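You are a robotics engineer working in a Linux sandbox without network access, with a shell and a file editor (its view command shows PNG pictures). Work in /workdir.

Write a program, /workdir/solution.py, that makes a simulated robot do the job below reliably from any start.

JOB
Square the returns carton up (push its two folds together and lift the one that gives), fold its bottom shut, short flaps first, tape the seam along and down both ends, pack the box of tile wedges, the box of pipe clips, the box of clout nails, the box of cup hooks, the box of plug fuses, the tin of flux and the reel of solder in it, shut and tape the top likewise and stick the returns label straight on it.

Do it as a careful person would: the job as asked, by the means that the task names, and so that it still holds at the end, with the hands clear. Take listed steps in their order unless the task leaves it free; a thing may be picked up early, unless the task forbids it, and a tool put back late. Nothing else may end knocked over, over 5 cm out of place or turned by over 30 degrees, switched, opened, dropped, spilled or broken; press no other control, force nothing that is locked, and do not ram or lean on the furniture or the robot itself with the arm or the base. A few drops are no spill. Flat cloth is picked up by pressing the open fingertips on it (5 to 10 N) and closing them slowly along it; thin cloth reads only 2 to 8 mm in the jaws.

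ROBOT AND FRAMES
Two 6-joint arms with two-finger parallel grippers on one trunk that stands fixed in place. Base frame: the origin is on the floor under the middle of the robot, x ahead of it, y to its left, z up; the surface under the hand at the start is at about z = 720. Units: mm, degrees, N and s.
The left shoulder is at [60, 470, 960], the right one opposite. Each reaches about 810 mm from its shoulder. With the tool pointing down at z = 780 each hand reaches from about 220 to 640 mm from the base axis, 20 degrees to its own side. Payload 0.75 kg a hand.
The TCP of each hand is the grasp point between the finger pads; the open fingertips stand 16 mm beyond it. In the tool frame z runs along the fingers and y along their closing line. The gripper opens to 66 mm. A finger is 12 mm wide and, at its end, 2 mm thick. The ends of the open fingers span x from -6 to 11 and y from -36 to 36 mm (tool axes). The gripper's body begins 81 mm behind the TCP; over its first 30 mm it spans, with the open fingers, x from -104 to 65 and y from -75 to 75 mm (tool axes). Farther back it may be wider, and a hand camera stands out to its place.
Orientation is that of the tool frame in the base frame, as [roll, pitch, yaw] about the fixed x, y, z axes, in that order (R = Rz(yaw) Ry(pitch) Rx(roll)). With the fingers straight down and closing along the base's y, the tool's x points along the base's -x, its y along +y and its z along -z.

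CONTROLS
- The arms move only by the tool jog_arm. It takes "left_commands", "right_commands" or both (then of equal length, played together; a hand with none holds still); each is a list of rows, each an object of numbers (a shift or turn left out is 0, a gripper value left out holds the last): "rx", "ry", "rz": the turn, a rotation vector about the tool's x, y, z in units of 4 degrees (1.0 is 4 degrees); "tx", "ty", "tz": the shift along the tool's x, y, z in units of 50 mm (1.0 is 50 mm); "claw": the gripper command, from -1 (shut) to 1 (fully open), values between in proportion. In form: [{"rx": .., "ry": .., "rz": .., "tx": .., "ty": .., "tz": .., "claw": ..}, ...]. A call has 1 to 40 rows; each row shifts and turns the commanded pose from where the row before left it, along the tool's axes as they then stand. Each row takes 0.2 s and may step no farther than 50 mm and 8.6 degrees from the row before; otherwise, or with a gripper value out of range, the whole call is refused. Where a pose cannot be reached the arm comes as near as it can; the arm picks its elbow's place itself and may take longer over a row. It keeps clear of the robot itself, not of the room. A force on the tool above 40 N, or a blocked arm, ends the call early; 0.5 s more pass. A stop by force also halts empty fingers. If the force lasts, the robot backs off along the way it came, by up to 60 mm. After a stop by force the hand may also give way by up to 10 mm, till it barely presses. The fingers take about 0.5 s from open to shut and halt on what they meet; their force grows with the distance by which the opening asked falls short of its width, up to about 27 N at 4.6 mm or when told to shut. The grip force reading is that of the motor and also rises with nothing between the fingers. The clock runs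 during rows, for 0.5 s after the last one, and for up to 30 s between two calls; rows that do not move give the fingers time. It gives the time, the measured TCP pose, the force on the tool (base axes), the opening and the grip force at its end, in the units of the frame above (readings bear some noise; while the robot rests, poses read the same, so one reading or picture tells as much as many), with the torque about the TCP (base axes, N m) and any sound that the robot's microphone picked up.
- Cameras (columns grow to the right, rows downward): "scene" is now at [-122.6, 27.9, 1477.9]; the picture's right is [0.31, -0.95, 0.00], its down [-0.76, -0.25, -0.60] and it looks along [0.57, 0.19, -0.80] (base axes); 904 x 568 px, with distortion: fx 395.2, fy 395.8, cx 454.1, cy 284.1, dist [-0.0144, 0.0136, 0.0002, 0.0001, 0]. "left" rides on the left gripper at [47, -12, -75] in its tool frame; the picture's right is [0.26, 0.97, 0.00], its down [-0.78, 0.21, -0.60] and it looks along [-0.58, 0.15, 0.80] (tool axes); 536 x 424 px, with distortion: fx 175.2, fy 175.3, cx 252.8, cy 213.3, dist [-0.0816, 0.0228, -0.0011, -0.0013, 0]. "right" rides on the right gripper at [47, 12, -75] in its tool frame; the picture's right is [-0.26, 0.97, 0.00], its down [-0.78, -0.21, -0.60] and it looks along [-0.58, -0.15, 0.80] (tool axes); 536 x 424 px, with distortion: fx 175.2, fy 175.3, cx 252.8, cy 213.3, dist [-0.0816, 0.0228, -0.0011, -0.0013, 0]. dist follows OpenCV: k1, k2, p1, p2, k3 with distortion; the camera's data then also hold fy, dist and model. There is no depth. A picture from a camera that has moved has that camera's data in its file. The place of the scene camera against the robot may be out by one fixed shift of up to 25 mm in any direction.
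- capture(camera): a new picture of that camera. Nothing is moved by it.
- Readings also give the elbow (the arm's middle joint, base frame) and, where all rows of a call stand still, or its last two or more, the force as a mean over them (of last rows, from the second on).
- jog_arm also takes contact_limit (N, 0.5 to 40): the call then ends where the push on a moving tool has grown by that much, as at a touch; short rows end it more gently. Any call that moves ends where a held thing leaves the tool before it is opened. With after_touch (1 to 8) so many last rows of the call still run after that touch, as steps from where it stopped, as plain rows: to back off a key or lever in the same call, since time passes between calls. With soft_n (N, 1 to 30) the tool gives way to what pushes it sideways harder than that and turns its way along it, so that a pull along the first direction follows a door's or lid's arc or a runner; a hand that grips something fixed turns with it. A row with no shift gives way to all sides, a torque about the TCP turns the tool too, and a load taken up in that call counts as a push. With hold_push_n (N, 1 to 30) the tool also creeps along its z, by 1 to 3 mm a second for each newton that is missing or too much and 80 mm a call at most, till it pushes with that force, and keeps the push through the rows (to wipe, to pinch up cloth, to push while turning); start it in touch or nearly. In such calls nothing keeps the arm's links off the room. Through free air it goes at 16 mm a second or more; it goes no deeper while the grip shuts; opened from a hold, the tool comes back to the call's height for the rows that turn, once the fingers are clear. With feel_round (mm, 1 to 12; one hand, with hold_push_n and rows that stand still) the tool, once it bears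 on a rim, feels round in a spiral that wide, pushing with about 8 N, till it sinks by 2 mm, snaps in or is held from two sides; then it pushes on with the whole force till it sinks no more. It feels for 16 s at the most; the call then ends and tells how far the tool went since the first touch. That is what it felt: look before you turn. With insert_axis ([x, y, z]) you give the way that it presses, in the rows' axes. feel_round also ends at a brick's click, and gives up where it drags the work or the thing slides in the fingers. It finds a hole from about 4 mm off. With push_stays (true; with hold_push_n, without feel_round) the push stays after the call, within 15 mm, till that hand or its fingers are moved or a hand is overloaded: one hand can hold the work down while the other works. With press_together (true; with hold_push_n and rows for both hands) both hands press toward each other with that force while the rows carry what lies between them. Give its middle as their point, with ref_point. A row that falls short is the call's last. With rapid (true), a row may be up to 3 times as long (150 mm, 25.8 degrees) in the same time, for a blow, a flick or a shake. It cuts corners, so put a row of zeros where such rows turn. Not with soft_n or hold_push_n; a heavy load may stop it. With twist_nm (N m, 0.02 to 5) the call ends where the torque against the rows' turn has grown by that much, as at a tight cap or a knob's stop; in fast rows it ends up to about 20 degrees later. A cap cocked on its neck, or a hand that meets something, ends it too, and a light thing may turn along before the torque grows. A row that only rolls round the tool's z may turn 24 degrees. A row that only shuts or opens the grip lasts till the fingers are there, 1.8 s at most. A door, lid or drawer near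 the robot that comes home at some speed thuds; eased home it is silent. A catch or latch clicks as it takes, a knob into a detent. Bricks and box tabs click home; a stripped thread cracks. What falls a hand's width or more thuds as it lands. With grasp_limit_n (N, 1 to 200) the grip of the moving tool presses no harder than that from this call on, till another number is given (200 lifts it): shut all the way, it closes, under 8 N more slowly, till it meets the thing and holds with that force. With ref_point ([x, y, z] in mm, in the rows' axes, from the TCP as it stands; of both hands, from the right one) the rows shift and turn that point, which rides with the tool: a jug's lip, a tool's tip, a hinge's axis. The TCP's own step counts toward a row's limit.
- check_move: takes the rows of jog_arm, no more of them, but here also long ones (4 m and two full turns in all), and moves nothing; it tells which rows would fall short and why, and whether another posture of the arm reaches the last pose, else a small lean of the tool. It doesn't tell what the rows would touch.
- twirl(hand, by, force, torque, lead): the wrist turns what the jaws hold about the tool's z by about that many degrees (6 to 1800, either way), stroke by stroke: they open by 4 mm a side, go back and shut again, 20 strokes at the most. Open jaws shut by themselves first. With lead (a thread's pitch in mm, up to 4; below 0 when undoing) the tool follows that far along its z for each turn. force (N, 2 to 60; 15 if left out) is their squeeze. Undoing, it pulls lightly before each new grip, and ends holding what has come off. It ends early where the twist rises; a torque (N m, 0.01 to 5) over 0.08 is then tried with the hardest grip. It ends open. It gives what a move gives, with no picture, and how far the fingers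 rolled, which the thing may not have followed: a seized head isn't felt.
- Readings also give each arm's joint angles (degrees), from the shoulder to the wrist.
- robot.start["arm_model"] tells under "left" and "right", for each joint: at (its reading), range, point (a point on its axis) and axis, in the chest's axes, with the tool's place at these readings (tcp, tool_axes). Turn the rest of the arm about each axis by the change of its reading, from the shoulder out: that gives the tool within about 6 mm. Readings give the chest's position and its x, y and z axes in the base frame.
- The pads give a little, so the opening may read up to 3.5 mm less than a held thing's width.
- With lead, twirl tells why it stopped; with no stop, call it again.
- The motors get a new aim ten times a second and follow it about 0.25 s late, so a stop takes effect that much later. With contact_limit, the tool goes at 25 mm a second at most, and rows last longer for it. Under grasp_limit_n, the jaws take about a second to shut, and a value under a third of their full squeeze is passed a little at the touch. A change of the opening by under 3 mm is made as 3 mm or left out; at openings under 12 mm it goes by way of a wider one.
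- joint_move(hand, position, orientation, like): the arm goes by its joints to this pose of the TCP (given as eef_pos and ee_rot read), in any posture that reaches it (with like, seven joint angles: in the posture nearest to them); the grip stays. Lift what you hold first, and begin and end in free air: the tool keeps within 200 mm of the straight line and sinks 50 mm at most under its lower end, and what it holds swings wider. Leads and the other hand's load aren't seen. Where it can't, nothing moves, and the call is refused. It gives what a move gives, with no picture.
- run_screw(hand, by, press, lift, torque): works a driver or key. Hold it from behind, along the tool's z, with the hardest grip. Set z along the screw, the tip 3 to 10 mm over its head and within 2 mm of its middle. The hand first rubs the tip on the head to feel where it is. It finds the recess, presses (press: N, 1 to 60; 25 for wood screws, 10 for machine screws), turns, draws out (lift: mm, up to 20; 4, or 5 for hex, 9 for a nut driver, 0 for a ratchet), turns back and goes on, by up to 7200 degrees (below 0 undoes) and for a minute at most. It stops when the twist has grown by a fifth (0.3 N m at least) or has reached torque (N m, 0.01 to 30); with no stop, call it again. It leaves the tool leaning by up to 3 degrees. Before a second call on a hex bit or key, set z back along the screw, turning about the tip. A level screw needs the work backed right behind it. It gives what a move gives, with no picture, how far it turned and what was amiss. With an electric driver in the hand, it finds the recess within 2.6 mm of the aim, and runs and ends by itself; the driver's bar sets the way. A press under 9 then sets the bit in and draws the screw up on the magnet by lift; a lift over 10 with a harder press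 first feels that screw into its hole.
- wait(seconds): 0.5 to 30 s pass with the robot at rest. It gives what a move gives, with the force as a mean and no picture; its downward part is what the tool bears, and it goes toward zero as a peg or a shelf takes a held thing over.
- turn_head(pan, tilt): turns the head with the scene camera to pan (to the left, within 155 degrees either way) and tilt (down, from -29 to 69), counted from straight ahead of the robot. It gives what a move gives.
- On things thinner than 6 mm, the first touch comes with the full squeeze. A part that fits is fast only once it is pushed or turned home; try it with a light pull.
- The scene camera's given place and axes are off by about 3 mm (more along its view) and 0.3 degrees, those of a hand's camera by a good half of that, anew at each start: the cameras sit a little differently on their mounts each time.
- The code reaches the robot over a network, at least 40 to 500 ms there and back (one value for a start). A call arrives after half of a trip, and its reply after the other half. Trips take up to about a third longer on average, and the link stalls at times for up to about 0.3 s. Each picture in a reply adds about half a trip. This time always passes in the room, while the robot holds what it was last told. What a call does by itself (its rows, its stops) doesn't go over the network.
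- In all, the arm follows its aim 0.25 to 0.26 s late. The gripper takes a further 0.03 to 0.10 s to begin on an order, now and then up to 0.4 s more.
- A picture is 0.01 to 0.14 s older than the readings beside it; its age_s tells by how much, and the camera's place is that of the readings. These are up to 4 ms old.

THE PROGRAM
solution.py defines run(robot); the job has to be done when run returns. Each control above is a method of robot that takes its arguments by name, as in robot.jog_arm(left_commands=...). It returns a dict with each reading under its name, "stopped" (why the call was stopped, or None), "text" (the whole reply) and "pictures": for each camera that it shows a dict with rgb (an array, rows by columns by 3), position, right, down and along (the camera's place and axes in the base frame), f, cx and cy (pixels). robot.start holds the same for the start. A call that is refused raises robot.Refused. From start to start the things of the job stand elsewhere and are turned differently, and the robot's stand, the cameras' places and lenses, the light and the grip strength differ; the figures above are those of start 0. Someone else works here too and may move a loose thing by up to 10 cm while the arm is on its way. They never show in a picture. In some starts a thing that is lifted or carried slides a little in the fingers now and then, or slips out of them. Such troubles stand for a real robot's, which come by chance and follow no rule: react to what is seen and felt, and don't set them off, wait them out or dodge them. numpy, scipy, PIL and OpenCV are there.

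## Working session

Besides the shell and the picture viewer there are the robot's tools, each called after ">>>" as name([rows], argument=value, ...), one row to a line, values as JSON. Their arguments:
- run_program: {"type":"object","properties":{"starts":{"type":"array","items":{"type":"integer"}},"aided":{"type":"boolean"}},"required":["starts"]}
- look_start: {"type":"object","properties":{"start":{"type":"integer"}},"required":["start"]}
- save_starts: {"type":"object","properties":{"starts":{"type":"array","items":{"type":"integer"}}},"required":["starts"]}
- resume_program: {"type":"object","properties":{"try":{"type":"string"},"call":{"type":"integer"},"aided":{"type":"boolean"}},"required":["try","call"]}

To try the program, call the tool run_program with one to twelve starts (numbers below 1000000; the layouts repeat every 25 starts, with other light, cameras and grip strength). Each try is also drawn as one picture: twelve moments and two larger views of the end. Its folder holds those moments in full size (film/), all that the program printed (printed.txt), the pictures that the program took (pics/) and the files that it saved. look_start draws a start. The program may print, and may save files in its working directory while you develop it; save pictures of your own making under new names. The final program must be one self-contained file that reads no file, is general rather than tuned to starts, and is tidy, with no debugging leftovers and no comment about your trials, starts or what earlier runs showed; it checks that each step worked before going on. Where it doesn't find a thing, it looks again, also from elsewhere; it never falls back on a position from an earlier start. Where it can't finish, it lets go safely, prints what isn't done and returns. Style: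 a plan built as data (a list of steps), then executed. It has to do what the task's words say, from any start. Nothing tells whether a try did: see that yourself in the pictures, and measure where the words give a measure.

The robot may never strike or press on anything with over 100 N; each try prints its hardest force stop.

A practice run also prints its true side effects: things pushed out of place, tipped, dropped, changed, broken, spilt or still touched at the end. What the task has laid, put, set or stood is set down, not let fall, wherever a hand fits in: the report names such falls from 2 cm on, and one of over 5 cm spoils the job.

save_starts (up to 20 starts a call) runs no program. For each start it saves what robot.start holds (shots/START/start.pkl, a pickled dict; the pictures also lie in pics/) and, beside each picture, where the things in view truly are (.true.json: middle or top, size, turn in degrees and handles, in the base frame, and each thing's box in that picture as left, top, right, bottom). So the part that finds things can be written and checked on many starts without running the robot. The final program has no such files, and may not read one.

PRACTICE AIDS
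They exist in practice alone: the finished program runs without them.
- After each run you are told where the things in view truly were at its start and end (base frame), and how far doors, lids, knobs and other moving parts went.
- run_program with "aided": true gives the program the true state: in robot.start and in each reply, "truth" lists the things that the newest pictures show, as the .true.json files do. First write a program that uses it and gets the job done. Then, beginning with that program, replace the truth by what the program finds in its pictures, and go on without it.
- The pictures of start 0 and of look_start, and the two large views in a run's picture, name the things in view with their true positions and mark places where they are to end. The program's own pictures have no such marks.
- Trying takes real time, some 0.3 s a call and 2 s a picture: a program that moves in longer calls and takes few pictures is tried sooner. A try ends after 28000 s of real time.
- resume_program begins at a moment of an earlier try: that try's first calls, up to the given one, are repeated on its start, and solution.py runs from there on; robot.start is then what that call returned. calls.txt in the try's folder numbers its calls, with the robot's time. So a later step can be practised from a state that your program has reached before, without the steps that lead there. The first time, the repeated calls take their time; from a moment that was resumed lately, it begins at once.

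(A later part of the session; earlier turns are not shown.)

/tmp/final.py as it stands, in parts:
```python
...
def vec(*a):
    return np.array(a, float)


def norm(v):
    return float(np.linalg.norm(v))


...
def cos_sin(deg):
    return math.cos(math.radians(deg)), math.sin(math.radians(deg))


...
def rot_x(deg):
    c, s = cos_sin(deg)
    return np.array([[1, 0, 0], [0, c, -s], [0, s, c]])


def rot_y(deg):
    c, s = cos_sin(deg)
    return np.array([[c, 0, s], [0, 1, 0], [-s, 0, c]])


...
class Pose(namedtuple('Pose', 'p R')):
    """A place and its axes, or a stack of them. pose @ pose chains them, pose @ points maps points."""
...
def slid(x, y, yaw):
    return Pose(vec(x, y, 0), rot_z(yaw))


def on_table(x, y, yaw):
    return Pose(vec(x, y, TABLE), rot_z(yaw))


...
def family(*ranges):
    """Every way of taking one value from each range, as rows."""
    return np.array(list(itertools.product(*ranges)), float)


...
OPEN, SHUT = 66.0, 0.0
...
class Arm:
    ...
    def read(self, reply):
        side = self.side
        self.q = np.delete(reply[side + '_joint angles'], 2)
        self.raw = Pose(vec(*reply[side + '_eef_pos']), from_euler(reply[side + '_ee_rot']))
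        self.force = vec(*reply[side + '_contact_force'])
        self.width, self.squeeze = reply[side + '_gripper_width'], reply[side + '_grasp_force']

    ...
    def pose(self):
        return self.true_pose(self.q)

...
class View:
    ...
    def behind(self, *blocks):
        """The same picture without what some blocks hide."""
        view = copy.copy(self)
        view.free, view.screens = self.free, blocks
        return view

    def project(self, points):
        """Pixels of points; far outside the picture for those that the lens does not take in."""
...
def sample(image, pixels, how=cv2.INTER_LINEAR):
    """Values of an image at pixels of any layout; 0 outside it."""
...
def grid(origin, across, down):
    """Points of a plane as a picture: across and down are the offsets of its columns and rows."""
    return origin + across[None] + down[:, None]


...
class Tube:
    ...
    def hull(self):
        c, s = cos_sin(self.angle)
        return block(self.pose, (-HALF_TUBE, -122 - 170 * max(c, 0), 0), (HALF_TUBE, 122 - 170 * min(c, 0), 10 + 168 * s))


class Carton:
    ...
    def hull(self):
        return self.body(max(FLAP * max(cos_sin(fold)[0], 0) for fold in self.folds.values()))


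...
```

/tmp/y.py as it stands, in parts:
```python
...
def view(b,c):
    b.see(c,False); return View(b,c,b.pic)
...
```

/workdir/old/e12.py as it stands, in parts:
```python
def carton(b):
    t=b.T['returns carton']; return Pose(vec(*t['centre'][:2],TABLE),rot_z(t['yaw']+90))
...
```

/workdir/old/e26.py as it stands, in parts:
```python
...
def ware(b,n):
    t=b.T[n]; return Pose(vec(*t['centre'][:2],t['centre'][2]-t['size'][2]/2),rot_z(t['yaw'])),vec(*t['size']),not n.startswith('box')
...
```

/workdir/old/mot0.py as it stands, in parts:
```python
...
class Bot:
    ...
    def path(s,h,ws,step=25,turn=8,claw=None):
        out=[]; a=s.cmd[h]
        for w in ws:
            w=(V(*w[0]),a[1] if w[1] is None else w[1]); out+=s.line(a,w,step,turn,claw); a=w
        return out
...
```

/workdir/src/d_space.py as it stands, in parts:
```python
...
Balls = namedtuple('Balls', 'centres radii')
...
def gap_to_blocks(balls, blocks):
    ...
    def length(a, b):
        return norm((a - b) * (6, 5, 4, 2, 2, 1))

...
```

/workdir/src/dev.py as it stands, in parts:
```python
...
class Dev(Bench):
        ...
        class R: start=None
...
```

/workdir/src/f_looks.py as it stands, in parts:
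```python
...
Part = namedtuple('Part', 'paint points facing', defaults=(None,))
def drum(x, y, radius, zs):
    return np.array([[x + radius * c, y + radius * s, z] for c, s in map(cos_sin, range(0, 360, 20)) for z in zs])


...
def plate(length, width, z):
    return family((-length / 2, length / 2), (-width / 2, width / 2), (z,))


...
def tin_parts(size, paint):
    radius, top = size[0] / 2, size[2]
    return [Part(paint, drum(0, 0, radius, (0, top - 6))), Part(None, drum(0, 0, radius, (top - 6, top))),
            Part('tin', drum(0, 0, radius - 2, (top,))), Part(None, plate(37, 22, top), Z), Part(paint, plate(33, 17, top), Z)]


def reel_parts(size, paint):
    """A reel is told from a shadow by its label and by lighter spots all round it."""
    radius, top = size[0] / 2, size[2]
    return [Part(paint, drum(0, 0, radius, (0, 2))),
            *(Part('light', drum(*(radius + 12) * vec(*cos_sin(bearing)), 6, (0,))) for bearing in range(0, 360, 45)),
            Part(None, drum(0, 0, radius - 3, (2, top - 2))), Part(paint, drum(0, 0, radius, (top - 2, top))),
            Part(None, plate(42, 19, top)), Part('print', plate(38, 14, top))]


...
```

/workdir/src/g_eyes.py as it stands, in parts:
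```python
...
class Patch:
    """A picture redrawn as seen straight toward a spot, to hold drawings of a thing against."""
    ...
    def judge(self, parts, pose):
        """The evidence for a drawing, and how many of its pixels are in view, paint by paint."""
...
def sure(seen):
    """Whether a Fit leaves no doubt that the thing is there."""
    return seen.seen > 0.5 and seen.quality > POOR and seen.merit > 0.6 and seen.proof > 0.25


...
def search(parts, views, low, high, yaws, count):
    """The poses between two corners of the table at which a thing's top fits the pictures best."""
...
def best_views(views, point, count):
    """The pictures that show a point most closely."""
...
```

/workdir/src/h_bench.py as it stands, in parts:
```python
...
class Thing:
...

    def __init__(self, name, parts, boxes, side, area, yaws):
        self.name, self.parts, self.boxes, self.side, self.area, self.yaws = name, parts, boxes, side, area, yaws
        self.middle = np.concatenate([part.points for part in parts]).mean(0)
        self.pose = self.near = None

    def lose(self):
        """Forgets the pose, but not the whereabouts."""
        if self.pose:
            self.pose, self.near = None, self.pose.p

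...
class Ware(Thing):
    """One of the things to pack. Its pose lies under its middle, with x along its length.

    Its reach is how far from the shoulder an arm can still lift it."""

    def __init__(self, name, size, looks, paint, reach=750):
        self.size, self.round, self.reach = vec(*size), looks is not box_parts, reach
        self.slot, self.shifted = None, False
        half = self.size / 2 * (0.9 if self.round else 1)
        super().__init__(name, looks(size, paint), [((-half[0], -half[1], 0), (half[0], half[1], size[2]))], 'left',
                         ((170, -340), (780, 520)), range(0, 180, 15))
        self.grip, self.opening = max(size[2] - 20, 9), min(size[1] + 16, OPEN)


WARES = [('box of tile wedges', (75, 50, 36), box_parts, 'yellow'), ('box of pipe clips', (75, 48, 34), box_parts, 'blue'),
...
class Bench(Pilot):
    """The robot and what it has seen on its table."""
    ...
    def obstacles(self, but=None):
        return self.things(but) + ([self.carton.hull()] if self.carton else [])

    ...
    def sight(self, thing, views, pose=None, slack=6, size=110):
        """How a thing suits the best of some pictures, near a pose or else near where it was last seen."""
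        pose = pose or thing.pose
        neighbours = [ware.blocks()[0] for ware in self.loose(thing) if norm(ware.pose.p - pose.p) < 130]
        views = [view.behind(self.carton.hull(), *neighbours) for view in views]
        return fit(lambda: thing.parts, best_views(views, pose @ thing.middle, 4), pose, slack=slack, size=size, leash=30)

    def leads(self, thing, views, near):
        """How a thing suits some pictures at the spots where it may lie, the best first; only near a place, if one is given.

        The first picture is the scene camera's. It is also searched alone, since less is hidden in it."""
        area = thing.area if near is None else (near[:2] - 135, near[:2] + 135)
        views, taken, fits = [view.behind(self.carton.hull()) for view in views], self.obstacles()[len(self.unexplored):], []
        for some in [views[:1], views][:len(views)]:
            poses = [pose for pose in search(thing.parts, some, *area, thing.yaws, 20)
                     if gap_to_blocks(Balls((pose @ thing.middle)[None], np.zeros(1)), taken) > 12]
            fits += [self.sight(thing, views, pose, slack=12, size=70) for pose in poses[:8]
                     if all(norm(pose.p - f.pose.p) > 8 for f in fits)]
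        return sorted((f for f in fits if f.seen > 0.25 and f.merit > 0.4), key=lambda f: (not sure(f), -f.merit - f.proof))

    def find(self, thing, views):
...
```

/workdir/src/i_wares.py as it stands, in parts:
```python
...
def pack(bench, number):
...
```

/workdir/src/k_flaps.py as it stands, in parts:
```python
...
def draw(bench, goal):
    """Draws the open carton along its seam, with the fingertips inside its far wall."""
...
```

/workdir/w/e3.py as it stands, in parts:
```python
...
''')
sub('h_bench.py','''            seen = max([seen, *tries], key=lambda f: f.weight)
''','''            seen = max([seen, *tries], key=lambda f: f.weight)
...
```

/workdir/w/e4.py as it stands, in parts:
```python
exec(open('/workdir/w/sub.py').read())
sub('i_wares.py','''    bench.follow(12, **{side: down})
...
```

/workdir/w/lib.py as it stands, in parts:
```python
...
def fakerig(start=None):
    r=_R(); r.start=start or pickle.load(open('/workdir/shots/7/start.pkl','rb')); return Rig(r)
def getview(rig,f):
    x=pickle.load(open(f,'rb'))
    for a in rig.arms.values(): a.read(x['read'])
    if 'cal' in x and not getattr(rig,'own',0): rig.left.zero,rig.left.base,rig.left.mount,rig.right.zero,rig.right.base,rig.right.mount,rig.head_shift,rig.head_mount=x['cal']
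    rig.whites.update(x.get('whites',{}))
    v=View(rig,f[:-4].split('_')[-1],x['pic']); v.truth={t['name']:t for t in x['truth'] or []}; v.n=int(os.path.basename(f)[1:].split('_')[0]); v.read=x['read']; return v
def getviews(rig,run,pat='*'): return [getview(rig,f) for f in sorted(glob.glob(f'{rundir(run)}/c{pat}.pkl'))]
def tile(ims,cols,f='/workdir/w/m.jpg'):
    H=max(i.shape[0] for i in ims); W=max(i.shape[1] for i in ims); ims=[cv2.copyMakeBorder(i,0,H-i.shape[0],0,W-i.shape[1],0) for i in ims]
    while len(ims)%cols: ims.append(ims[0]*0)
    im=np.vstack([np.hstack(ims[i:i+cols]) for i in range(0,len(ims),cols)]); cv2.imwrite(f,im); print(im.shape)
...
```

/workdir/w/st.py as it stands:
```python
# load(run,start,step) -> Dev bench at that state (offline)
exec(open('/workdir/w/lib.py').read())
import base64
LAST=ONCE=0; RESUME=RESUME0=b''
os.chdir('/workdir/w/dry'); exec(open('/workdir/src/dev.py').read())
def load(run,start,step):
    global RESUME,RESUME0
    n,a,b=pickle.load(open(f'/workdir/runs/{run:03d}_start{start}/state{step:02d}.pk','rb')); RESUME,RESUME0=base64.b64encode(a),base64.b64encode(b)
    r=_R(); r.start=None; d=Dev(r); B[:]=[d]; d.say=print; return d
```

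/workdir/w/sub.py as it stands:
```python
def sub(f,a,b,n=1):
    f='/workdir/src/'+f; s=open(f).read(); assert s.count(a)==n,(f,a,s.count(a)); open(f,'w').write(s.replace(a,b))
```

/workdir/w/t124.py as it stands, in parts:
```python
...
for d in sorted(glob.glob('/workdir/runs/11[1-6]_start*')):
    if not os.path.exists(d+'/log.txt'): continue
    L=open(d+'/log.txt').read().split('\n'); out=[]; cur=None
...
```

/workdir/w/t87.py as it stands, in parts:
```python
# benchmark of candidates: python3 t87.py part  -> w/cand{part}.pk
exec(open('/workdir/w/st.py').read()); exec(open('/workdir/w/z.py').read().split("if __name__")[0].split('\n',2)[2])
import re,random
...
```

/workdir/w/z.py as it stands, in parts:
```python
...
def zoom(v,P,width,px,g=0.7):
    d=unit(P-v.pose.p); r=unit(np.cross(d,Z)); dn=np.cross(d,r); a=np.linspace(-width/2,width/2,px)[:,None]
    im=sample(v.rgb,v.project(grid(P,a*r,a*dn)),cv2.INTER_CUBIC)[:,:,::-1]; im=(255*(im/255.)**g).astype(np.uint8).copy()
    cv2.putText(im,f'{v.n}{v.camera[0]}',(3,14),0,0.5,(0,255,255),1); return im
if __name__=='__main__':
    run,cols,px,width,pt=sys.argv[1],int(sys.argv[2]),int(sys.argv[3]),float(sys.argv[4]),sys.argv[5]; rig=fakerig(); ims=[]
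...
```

```bash
cd /workdir; cat > w/tip.py <<'Q'
exec(open('/workdir/w/z.py').read().split("if __name__")[0])
import ast
rig=fakerig(); ims=[]; seen={}
for s in range(8):
    d=f'/workdir/runs/128_start{s}'
    for l in open(d+'/log.txt'):
        if l.startswith('DROPPED'):
            p=l.split(' ',3); t=ast.literal_eval(p[3]); n=int(p[1]); c=int(p[2])
            if t['tilt']>20 and t['centre'][2]>700:
                key=(min(n,4) if n<5 else n, 'up' if t['tilt']>150 else round((t['centre'][2]-720)/t['size'][0]*8) )
                key=(n>=5 and n, key[1])
                if seen.get(key,0)>=(3 if n>=5 else 2): continue
                seen[key]=seen.get(key,0)+1
                vs=[v for v in getviews(rig,d,'*') if c<=v.n<=c+12][:3]
                for v in vs[:3]:
                    im=zoom(v,vec(*t['centre']),130,130); cv2.putText(im,f"{s} w{n} t{t['tilt']}",(3,126),0,0.45,(0,255,255),1); ims.append(im)
tile(ims,9); print(seen)
Q
python3 w/tip.py
```

```text
(650, 1170, 3)
{(5, 4): 3, (False, 3): 2, (6, 4): 3, (False, 4): 2, (5, 'up'): 2, (6, 'up'): 2, (False, 5): 1}
```

View /workdir/w/m.jpg

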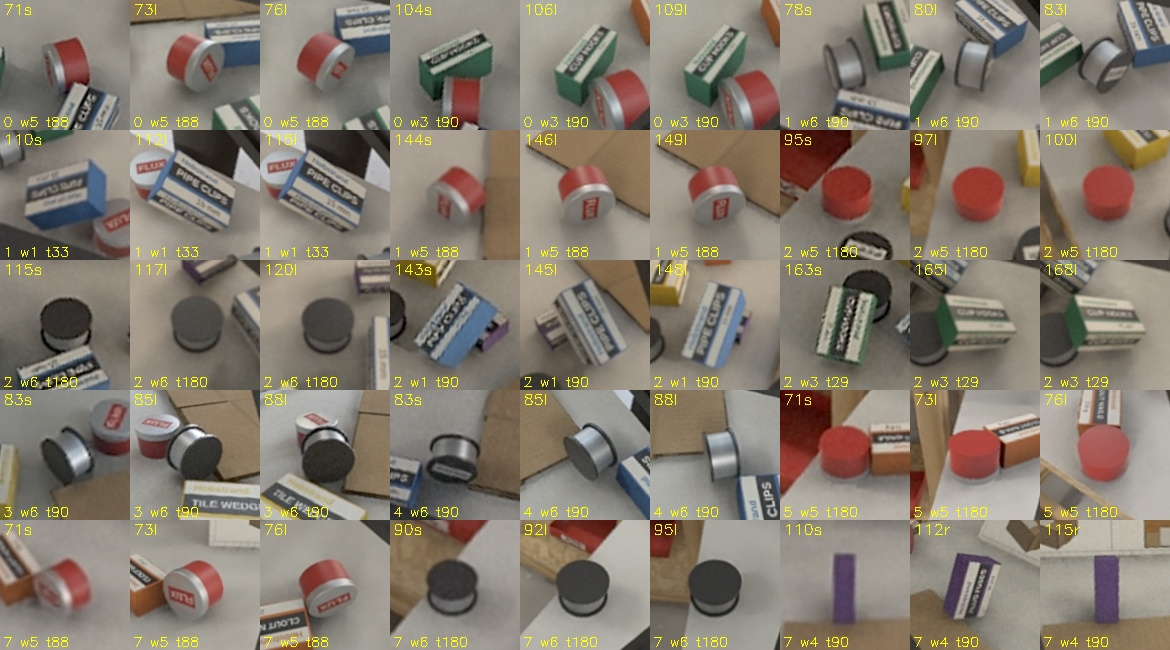

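```bash
cd /workdir; cp -r src old/src_run123; cat w/sub.py; cat > /tmp/e1.py <<'Q'
exec(open('/workdir/w/sub.py').read())
sub('f_looks.py','''    return [Part(paint, drum(0, 0, radius, (0, top - 6))), Part(None, drum(0, 0, radius, (top - 6, top))),
            Part('tin', drum(0, 0, radius - 2, (top,))), Part(None, plate(37, 22, top), Z), Part(paint, plate(33, 17, top), Z)]
''','''    body = drum(0, 0, radius, (top - 6, 0))
    return [Part(paint, body), Part(None, drum(0, 0, radius, (top - 6, top))), Part(paint, body, -Z),
            Part('tin', drum(0, 0, radius - 2, (top,)), Z), Part(None, plate(37, 22, top), Z), Part(paint, plate(33, 17, top), Z)]
''')
sub('f_looks.py','''    """A reel is told from a shadow by its label and by lighter spots all round it."""
    radius, top = size[0] / 2, size[2]
    return [Part(paint, drum(0, 0, radius, (0, 2))),
            *(Part('light', drum(*(radius + 12) * vec(*cos_sin(bearing)), 6, (0,))) for bearing in range(0, 360, 45)),
            Part(None, drum(0, 0, radius - 3, (2, top - 2))), Part(paint, drum(0, 0, radius, (top - 2, top))),
            Part(None, plate(42, 19, top)), Part('print', plate(38, 14, top))]
''','''    radius, top = size[0] / 2, size[2]
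    lower, upper = drum(0, 0, radius, (0, 2)), drum(0, 0, radius, (top - 2, top))
    return [Part(paint, lower), Part(paint, upper), Part(None, drum(0, 0, radius - 3, (2, top - 2))), Part(paint, lower, -Z),
            Part(paint, upper, Z), Part(None, plate(42, 19, top), Z), Part('print', plate(38, 14, top), Z)]


# Light spots all round a reel tell it from a shadow.
HALO = [Part('light', drum(*38 * vec(*cos_sin(bearing)), 6, (0,))) for bearing in range(0, 360, 45)]
''')
sub('h_bench.py','''    def __init__(self, name, parts, boxes, side, area, yaws):
        self.name, self.parts, self.boxes, self.side, self.area, self.yaws = name, parts, boxes, side, area, yaws
        self.middle = np.concatenate([part.points for part in parts]).mean(0)
        self.pose = self.near = None
''','''    def __init__(self, name, parts, boxes, side, area, yaws):
        self.name, self.parts, self.boxes, self.side, self.area, self.yaws = name, parts, boxes, side, area, yaws
        self.pose = self.near = None
        self.upset = False

    @property
    def middle(self):
        return np.concatenate([part.points for part in self.parts]).mean(0)
''')
sub('h_bench.py','''    """One of the things to pack. Its pose lies under its middle, with x along its length.

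    Its reach is how far from the shoulder an arm can still lift it."""

    def __init__(self, name, size, looks, paint, reach=750):
        self.size, self.round, self.reach = vec(*size), looks is not box_parts, reach
        self.slot, self.shifted = None, False
        half = self.size / 2 * (0.9 if self.round else 1)
        super().__init__(name, looks(size, paint), [((-half[0], -half[1], 0), (half[0], half[1], size[2]))], 'left',
                         ((170, -340), (780, 520)), range(0, 180, 15))
        self.grip, self.opening = max(size[2] - 20, 9), min(size[1] + 16, OPEN)

''','''    """One of the things to pack. Its pose lies under its middle, with y the way that it is gripped.

    Its reach is how far from the shoulder an arm can still lift it. Once it is upset, it may lie in any stance."""

    def __init__(self, name, shape, looks, paint, reach=750):
        super().__init__(name, [], [], 'left', ((170, -340), (780, 520)), range(0, 180, 15))
        self.shape, self.looks, self.paint, self.reach = vec(*shape), looks, paint, reach
        self.stances, self.slot, self.shifted = STANCES[:6 if looks is box_parts else 4], None, False
        self.lay(STANCES[0])

    def lay(self, stance):
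        """Takes the ware to lie in one of its stances."""
        self.size, self.round = np.abs(stance @ self.shape), self.looks is not box_parts and stance[2, 2] != 0
        turn = Pose((self.size[2] * Z - self.shape[2] * stance[:, 2]) / 2, stance)
        body = [Part(paint, turn @ points, facing if facing is None else stance @ facing)
                for paint, points, facing in self.looks(self.shape, self.paint)]
        self.parts = body[:1] + HALO + body if self.looks is reel_parts else body
        x, y, _ = self.size / 2 * (0.9 if self.round else 1)
        self.boxes = [((-x, -y, 0), (x, y, self.size[2]))]
        self.grip, self.opening = max(self.size[2] - 20, 9), min(self.size[1] + 16, OPEN)


# A ware lies flat, upside down, on either side or on either end.
STANCES = np.round([np.eye(3), rot_x(180), rot_x(90), rot_x(-90), rot_y(90), rot_y(-90)])''')
Q
python3 /tmp/e1.py; sed -n 1,60p src/h_bench.py | grep -n "STANCES" ; sed -n 1,198p src/c_sight.py | grep -n "def \|class "; grep -n "\.middle" src/*.py | wc -l
```

```text
def sub(f,a,b,n=1):
    f='/workdir/src/'+f; s=open(f).read(); assert s.count(a)==n,(f,a,s.count(a)); open(f,'w').write(s.replace(a,b))
34:        self.stances, self.slot, self.shifted = STANCES[:6 if looks is box_parts else 4], None, False
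35:        self.lay(STANCES[0])
50:STANCES = np.round([np.eye(3), rot_x(180), rot_x(90), rot_x(-90), rot_y(90), rot_y(-90)])
5:class View:
8:    def __init__(self, rig, camera, picture):
21:    def place(self):
30:    def white(self):
34:    def arms(self):
38:    def free(self):
41:    def behind(self, *blocks):
47:    def project(self, points):
59:    def rays(self, pixels):
65:    def on_level(self, pixels, z):
70:def nudge(six):
74:def sample(image, pixels, how=cv2.INTER_LINEAR):
84:def grid(origin, across, down):
91:def upright_features(view, usable):
121:def match_features(first, second):
133:def free_of_fingers(views):
139:def find_matches(views):
151:def calibrate(rig, views, matches):
160:    def poses(x):
188:def triangulated(views, matches):
7
```

```bash
cd /workdir; cat > w/tip2.py <<'Q'
exec(open('/workdir/w/st.py').read())
import ast,time
from multiprocessing import Pool
def case(a):
    s,n,c,t,tilted=a
    b=load(128,s,1); b.say=lambda *a:None; d=f'/workdir/runs/128_start{s}'
    vs=[getview(b,f) for f in sorted(glob.glob(d+'/c*.pkl')) if c<=int(os.path.basename(f)[1:4])<=c+(8 if tilted else 0)][:3]
    T=vs[0].truth
    for w in b.wares:
        tt=T.get(w.name); w.pose=on_table(*tt['centre'][:2],tt['yaw']) if tt and tt['centre'][2]>700 else None
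        if tt and tt['tilt']>45 and tt['tilt']<135: w.boxes=[((-12,-12,0),(12,12,45))]
    w=b.wares[n]; w.pose=None; near=vec(*t['centre'])+vec(40,-30,0); o=[]; t0=time.time()
    for k,st in enumerate(w.stances):
        w.lay(st); L=Bench.leads(b,w,vs,near)
        if L: f=L[0]; o.append((not sure(f),-f.merit-f.proof,k,f"{k}:{'S' if sure(f) else '-'}q{f.quality:.2f} m{f.merit:.2f} p{f.proof:.2f} w{f.weight*1000:.0f} d{norm(f.pose.p[:2]-t['centre'][:2]):.0f}"))
    o.sort()
    h=t['centre'][2]-720; kind='flat' if t['tilt']<10 else 'UP' if t['tilt']>170 else 'lean' if t['tilt']<80 else 'side' if h<27 and abs(2*h-w.shape[1])<4 else 'end' if abs(2*h-w.shape[0])<4 else 'other'
    return f"{s} w{n} {kind:5} v{len(vs)} {time.time()-t0:.0f}s "+' | '.join(x[3] for x in o[:3])
cases=[]
for s in range(8):
    for l in open(f'/workdir/runs/128_start{s}/log.txt'):
        if l.startswith('DROPPED'):
            p=l.split(' ',3); t=ast.literal_eval(p[3])
            if t['centre'][2]>700 and (t['tilt']>20 or 'all' in sys.argv): cases.append((s,int(p[1]),int(p[2]),t,t['tilt']>20))
with Pool(2) as P:
    for r in P.imap(case,cases): print(r,flush=True)
Q
time OMP_NUM_THREADS=1 OPENBLAS_NUM_THREADS=1 python3 w/tip2.py
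```

```text
0 w5 side  v3 5s 3:Sq0.49 m1.00 p0.54 w38 d3 | 2:-q0.15 m0.48 p0.26 w8 d8
0 w3 side  v3 8s 0:-q0.13 m0.45 p0.36 w36 d14 | 1:-q0.48 m0.45 p0.16 w5 d15 | 3:-q0.14 m0.45 p0.00 w4 d156
1 w6 side  v3 6s 1:Sq0.83 m1.23 p0.80 w39 d120 | 0:Sq0.61 m0.79 p0.70 w49 d4
1 w1 lean  v3 7s 5:-q0.30 m0.60 p0.00 w6 d198 | 2:-q0.12 m0.42 p0.00 w8 d163
1 w5 side  v3 5s 3:Sq0.49 m0.86 p0.54 w39 d2 | 0:-q0.28 m0.52 p0.34 w18 d15
2 w5 UP    v3 5s 1:Sq0.75 m1.13 p0.83 w85 d3 | 3:Sq0.71 m1.11 p0.79 w81 d4 | 2:-q0.12 m0.43 p0.13 w-0 d116
2 w6 UP    v3 6s 1:Sq0.89 m1.06 p0.92 w94 d4 | 2:Sq0.79 m0.91 p0.80 w63 d1 | 0:-q0.07 m0.42 p0.08 w20 d30
2 w1 other v3 6s 3:-q0.13 m0.42 p0.00 w1 d168
2 w3 lean  v3 7s 2:-q0.16 m0.48 p0.00 w1 d133 | 3:-q0.15 m0.45 p0.00 w1 d133
3 w6 side  v3 4s 1:Sq0.69 m1.10 p0.86 w56 d19 | 2:Sq0.57 m0.61 p0.83 w72 d2
3 w4 side  v3 4s 3:Sq0.56 m1.13 p0.55 w30 d6 | 4:-q0.39 m0.47 p0.49 w36 d27 | 1:-q0.36 m0.48 p0.18 w8 d16
3 w1 end   v3 7s 5:Sq0.50 m1.11 p0.71 w101 d4 | 1:Sq0.25 m0.64 p0.49 w72 d20 | 4:-q-0.05 m0.51 p0.84 w105 d5
3 w0 end   v3 6s 5:Sq0.50 m0.94 p0.61 w78 d5 | 2:-q0.22 m0.61 p0.47 w10 d119
4 w6 side  v3 4s 1:Sq0.85 m1.18 p0.87 w44 d113 | 2:-q0.07 m0.52 p0.11 w7 d106
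4 w1 end   v3 7s 5:Sq0.21 m0.76 p0.69 w68 d8 | 4:-q0.04 m0.59 p0.79 w98 d4 | 2:-q0.16 m0.48 p0.05 w9 d90
4 w3 end   v3 5s 4:Sq0.22 m0.85 p0.87 w89 d6 | 5:-q0.06 m0.44 p0.74 w26 d7
4 w0 side  v3 6s 
5 w5 UP    v3 4s 1:Sq0.79 m1.15 p0.83 w81 d2 | 3:Sq0.71 m1.10 p0.84 w69 d2 | 2:Sq0.70 m1.10 p0.83 w68 d2
5 w1 end   v3 5s 4:Sq0.21 m0.84 p0.85 w109 d4 | 5:Sq0.50 m1.06 p0.56 w73 d8 | 2:Sq0.28 m0.81 p0.78 w61 d24
5 w3 end   v3 7s 4:Sq0.23 m0.86 p0.81 w86 d2 | 3:-q0.11 m0.40 p0.00 w0 d209
5 w2 end   v3 8s 5:-q0.49 m0.49 p0.27 w16 d11
5 w6 side  v3 4s 2:Sq0.84 m1.20 p0.82 w81 d2 | 1:Sq0.59 m1.11 p0.58 w85 d21 | 0:Sq0.56 m1.07 p0.62 w61 d11
6 w2 end   v3 7s 5:Sq0.60 m0.87 p0.45 w51 d6
6 w3 end   v3 6s 5:Sq0.57 m1.29 p0.81 w88 d2 | 4:Sq0.50 m0.88 p0.43 w48 d8 | 3:-q0.25 m0.69 p0.00 w28 d129
7 w5 side  v3 5s 3:Sq0.66 m1.02 p0.72 w55 d5 | 2:-q0.18 m0.51 p0.33 w8 d2 | 1:-q0.14 m0.46 p0.23 w7 d3
7 w6 UP    v3 5s 1:Sq0.91 m1.19 p0.89 w100 d5 | 3:Sq0.73 m1.12 p0.73 w69 d2 | 2:Sq0.57 m0.63 p0.61 w37 d19
7 w4 other v3 6s 5:Sq0.37 m0.91 p0.66 w36 d5 | 2:-q0.15 m0.58 p0.67 w16 d8 | 0:-q0.21 m0.46 p0.48 w13 d36
7 w2 side  v3 8s 2:Sq0.45 m1.01 p0.66 w56 d3
real	1m24.697s
user	2m41.517s
sys	0m0.602s
```

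```bash
cd /workdir; cat > /tmp/e2.py <<'Q'
exec(open('/workdir/w/sub.py').read())
sub('h_bench.py','''    def leads(self, thing, views, near):
        """How a thing suits some pictures at the spots where it may lie, the best first; only near a place, if one is given.

        The first picture is the scene camera's. It is also searched alone, since less is hidden in it."""
        area = thing.area if near is None else (near[:2] - 135, near[:2] + 135)
        views, taken, fits = [view.behind(self.carton.hull()) for view in views], self.obstacles()[len(self.unexplored):], []
        for some in [views[:1], views][:len(views)]:
            poses = [pose for pose in search(thing.parts, some, *area, thing.yaws, 20)
                     if gap_to_blocks(Balls((pose @ thing.middle)[None], np.zeros(1)), taken) > 12]
            fits += [self.sight(thing, views, pose, slack=12, size=70) for pose in poses[:8]
                     if all(norm(pose.p - f.pose.p) > 8 for f in fits)]
        return sorted((f for f in fits if f.seen > 0.25 and f.merit > 0.4), key=lambda f: (not sure(f), -f.merit - f.proof))
''','''    def free_spots(self, thing, parts, yaws, views, near):
        """The poses, clear of other things, that a search for some parts turns up; only near a place, if one is given."""
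        area = thing.area if near is None else (near[:2] - 135, near[:2] + 135)
        views, taken = [view.behind(self.carton.hull()) for view in views], self.obstacles()[len(self.unexplored):]
        return [pose for pose in search(parts, views, *area, yaws, 20)
                if gap_to_blocks(Balls((pose @ thing.middle)[None], np.zeros(1)), taken) > 12]

    def leads(self, thing, views, near):
        """How a thing suits some pictures at the spots where it may lie, the best first.

        The first picture is the scene camera's. It is also searched alone, since less is hidden in it."""
        fits = []
        for some in [views[:1], views][:len(views)]:
            poses = self.free_spots(thing, thing.parts, thing.yaws, some, near)[:8]
            fits += [self.sight(thing, views, pose, slack=12, size=70) for pose in poses
                     if all(norm(pose.p - f.pose.p) > 8 for f in fits)]
        return sorted((f for f in fits if f.seen > 0.25 and f.merit > 0.4), key=lambda f: (not sure(f), -f.merit - f.proof))

    def stance_fits(self, ware, views, near):
        """How each stance of a ware suits some pictures at each spot where its paint shows."""
        fits = []
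        for spot in self.free_spots(ware, [Part(ware.paint, drum(0, 0, 20, (25,)))], (0,), views, near)[:4]:
            close = best_views([view.behind(self.carton.hull()) for view in views], spot @ (25 * Z), 4)
            patches = [Patch(view, spot @ (25 * Z), 80, 50) for view in close]
            for stance in ware.stances:
                ware.lay(stance)
                starts = [spot @ slid(*way) for way in family((-16, 0, 16), (-16, 0, 16), (0,) if ware.round else range(0, 180, 20))]
                start = max(starts, key=lambda pose: sum(patch.judge(ware.parts, pose)[0].sum() for patch in patches))
                fits.append((self.sight(ware, close, start, slack=10, size=80), stance))
        return fits
''')
Q
python3 /tmp/e2.py; python3 - <<'Q'
s=open('/workdir/w/tip2.py').read()
a=s.index("    for k,st in enumerate(w.stances):"); b=s.index("    o.sort()")
s=s[:a]+'''    F=Bench.stance_fits(b,w,vs,near)
    for i,(f,st) in enumerate(F):
        k=i%len(w.stances); o.append((not sure(f),-f.weight*(1+f.merit),k,f"{k}:{'S' if sure(f) else '-'}q{f.quality:.2f} m{f.merit:.2f} p{f.proof:.2f} w{f.weight*1000:.0f} d{norm(f.pose.p[:2]-t['centre'][:2]):.0f}",f,st))
'''+s[b:]
s=s.replace("    o.sort()","""    o.sort(key=lambda x:x[:3]); ims=[]
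    f,st=o[0][4:]; w.lay(st)
    for v in vs:
        P=Patch(v,(f.pose.p+25*Z),70,130); tk=np.linspace(-70,70,130)[:,None]
        im=sample(v.rgb,v.project(grid(f.pose.p+25*Z,tk*P.pose.R[:,0],tk*P.pose.R[:,1])))[:,:,::-1].copy(); im=(255*(im/255.)**0.7).astype(np.uint8)
        cv=P.draw(w.parts,f.pose).reshape(130,130); e=(cv!=np.roll(cv,1,0))|(cv!=np.roll(cv,1,1)); im[e]=(0,255,255) if sure(f) else (0,0,255); cv2.putText(im,f'{s} w{n}',(3,12),0,0.45,(255,255,0),1); ims.append(im)
    ims+=[ims[0]*0]*(3-len(ims))""").replace("""+' | '.join(x[3] for x in o[:3])""","""+' | '.join(x[3] for x in o[:3]),ims""").replace("    for r in P.imap(case,cases): print(r,flush=True)","    I=[]\n    for r,ims in P.imap(case,cases): print(r,flush=True); I+=ims\ntile(I,9)")
open('/workdir/w/tip2.py','w').write(s)
Q
time OMP_NUM_THREADS=1 OPENBLAS_NUM_THREADS=1 python3 w/tip2.py
```

```text
0 w5 side  v3 2s 3:Sq0.52 m0.94 p0.56 w37 d4 | 0:-q0.22 m0.25 p0.34 w14 d23 | 2:-q0.17 m0.50 p0.32 w9 d8
0 w3 side  v3 3s 2:Sq0.50 m1.04 p0.69 w55 d3 | 0:-q0.20 m0.53 p0.39 w36 d15 | 3:-q-0.46 m-0.14 p0.79 w43 d2
1 w6 side  v3 2s 1:Sq0.47 m0.97 p0.55 w70 d11 | 2:Sq0.66 m0.80 p0.75 w61 d5 | 3:Sq0.67 m0.74 p0.75 w61 d5
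1 w1 lean  v3 2s 0:-q-0.16 m-0.10 p-0.17 w12 d105 | 2:-q-0.14 m0.10 p0.00 w5 d110 | 0:-q-0.41 m-0.42 p-0.05 w10 d121
1 w5 side  v3 2s 3:Sq0.48 m0.88 p0.54 w38 d3 | 0:-q0.30 m0.46 p0.35 w17 d15 | 2:-q0.17 m0.51 p0.17 w11 d6
2 w5 UP    v3 2s 1:Sq0.77 m1.14 p0.86 w86 d3 | 2:Sq0.73 m1.12 p0.81 w81 d4 | 3:Sq0.74 m1.12 p0.84 w77 d4
2 w6 UP    v3 2s 1:Sq0.94 m1.15 p0.91 w96 d4 | 1:Sq0.62 m1.07 p0.65 w75 d78 | 2:Sq0.71 m0.79 p0.88 w58 d7
2 w1 other v3 2s 3:-q-0.25 m0.00 p0.61 w34 d32 | 0:-q-0.29 m-0.04 p0.64 w19 d27 | 3:-q0.06 m0.28 p0.00 w4 d228
2 w3 lean  v3 3s 0:-q0.35 m0.13 p0.00 w49 d14 | 2:-q0.18 m-0.13 p0.00 w34 d7 | 3:-q0.21 m-0.08 p0.00 w31 d9
3 w6 side  v3 2s 2:Sq0.83 m0.97 p0.89 w76 d1 | 1:Sq0.68 m1.11 p0.86 w55 d19 | 3:-q0.36 m0.16 p0.66 w31 d32
3 w4 side  v3 2s 3:Sq0.61 m1.16 p0.50 w30 d6 | 4:-q0.42 m0.39 p0.08 w24 d12 | 2:-q-0.22 m0.06 p0.54 w29 d13
3 w1 end   v3 2s 5:Sq0.50 m1.13 p0.71 w100 d3 | 4:Sq0.50 m1.13 p0.72 w100 d3 | 1:Sq0.28 m0.69 p0.49 w72 d20
3 w0 end   v3 3s 5:Sq0.24 m0.77 p0.63 w78 d2 | 5:Sq0.15 m0.65 p0.64 w79 d3 | 4:-q0.09 m0.56 p0.64 w78 d7
4 w6 side  v3 2s 1:Sq0.49 m1.03 p0.54 w52 d20 | 1:Sq0.84 m1.22 p0.87 w44 d114 | 1:Sq0.83 m1.20 p0.85 w43 d114
4 w1 end   v3 3s 5:Sq0.19 m0.73 p0.69 w64 d10 | 4:-q0.09 m0.66 p0.81 w98 d6 | 3:-q-0.32 m-0.12 p0.80 w26 d78
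4 w3 end   v3 3s 4:Sq0.26 m0.90 p0.85 w88 d5 | 5:-q-0.21 m0.15 p0.66 w45 d12 | 2:-q-0.09 m-0.33 p-0.26 w11 d1
4 w0 side  v3 3s 3:-q-0.18 m-0.05 p0.49 w51 d5 | 0:-q-0.35 m-0.36 p0.00 w14 d19 | 2:-q-0.52 m-0.73 p0.00 w21 d19
5 w5 UP    v3 2s 1:Sq0.80 m1.15 p0.83 w81 d2 | 3:Sq0.71 m1.10 p0.85 w68 d2 | 2:Sq0.71 m1.10 p0.85 w68 d1
5 w1 end   v3 3s 4:Sq0.47 m1.01 p0.65 w101 d1 | 4:Sq0.42 m0.93 p0.65 w100 d2 | 1:Sq0.37 m0.84 p0.59 w83 d23
5 w3 end   v3 2s 4:Sq0.24 m0.88 p0.82 w86 d2 | 5:-q-0.29 m0.03 p0.56 w42 d8 | 2:-q-0.15 m-0.49 p-0.49 w16 d9
5 w2 end   v3 3s 4:-q0.07 m0.56 p0.65 w73 d6 | 5:-q0.00 m0.45 p0.41 w67 d6 | 3:-q-0.30 m0.02 p0.78 w24 d17
5 w6 side  v3 2s 1:Sq0.59 m1.11 p0.60 w84 d20 | 2:Sq0.86 m1.21 p0.84 w79 d2 | 0:Sq0.58 m0.99 p0.61 w59 d10
6 w2 end   v3 3s 5:Sq0.59 m0.87 p0.41 w55 d9 | 4:-q0.01 m0.48 p0.68 w74 d6 | 2:-q-0.20 m-0.03 p0.00 w11 d146
6 w3 end   v3 2s 5:Sq0.55 m1.26 p0.82 w86 d2 | 3:-q0.50 m1.13 p0.00 w44 d142 | 2:-q0.50 m1.06 p0.00 w45 d143
7 w5 side  v3 2s 3:Sq0.69 m1.00 p0.74 w55 d5 | 0:-q0.38 m0.31 p0.48 w17 d14 | 2:-q0.18 m0.53 p0.34 w9 d2
7 w6 UP    v3 2s 1:Sq0.92 m1.20 p0.90 w98 d5 | 3:Sq0.85 m1.17 p0.84 w78 d13 | 2:Sq0.85 m1.18 p0.84 w78 d13
7 w4 other v3 3s 5:Sq0.36 m0.90 p0.73 w34 d2 | 4:-q0.06 m0.34 p0.13 w22 d4 | 3:-q0.14 m0.58 p0.77 w17 d7
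7 w2 side  v3 3s 2:Sq0.48 m1.06 p0.69 w57 d4 | 2:Sq0.34 m0.67 p0.29 w24 d35 | 3:-q-0.45 m-0.16 p0.65 w41 d4
(1300, 1170, 3)
real	0m33.768s
user	1m4.178s
sys	0m0.385s
```

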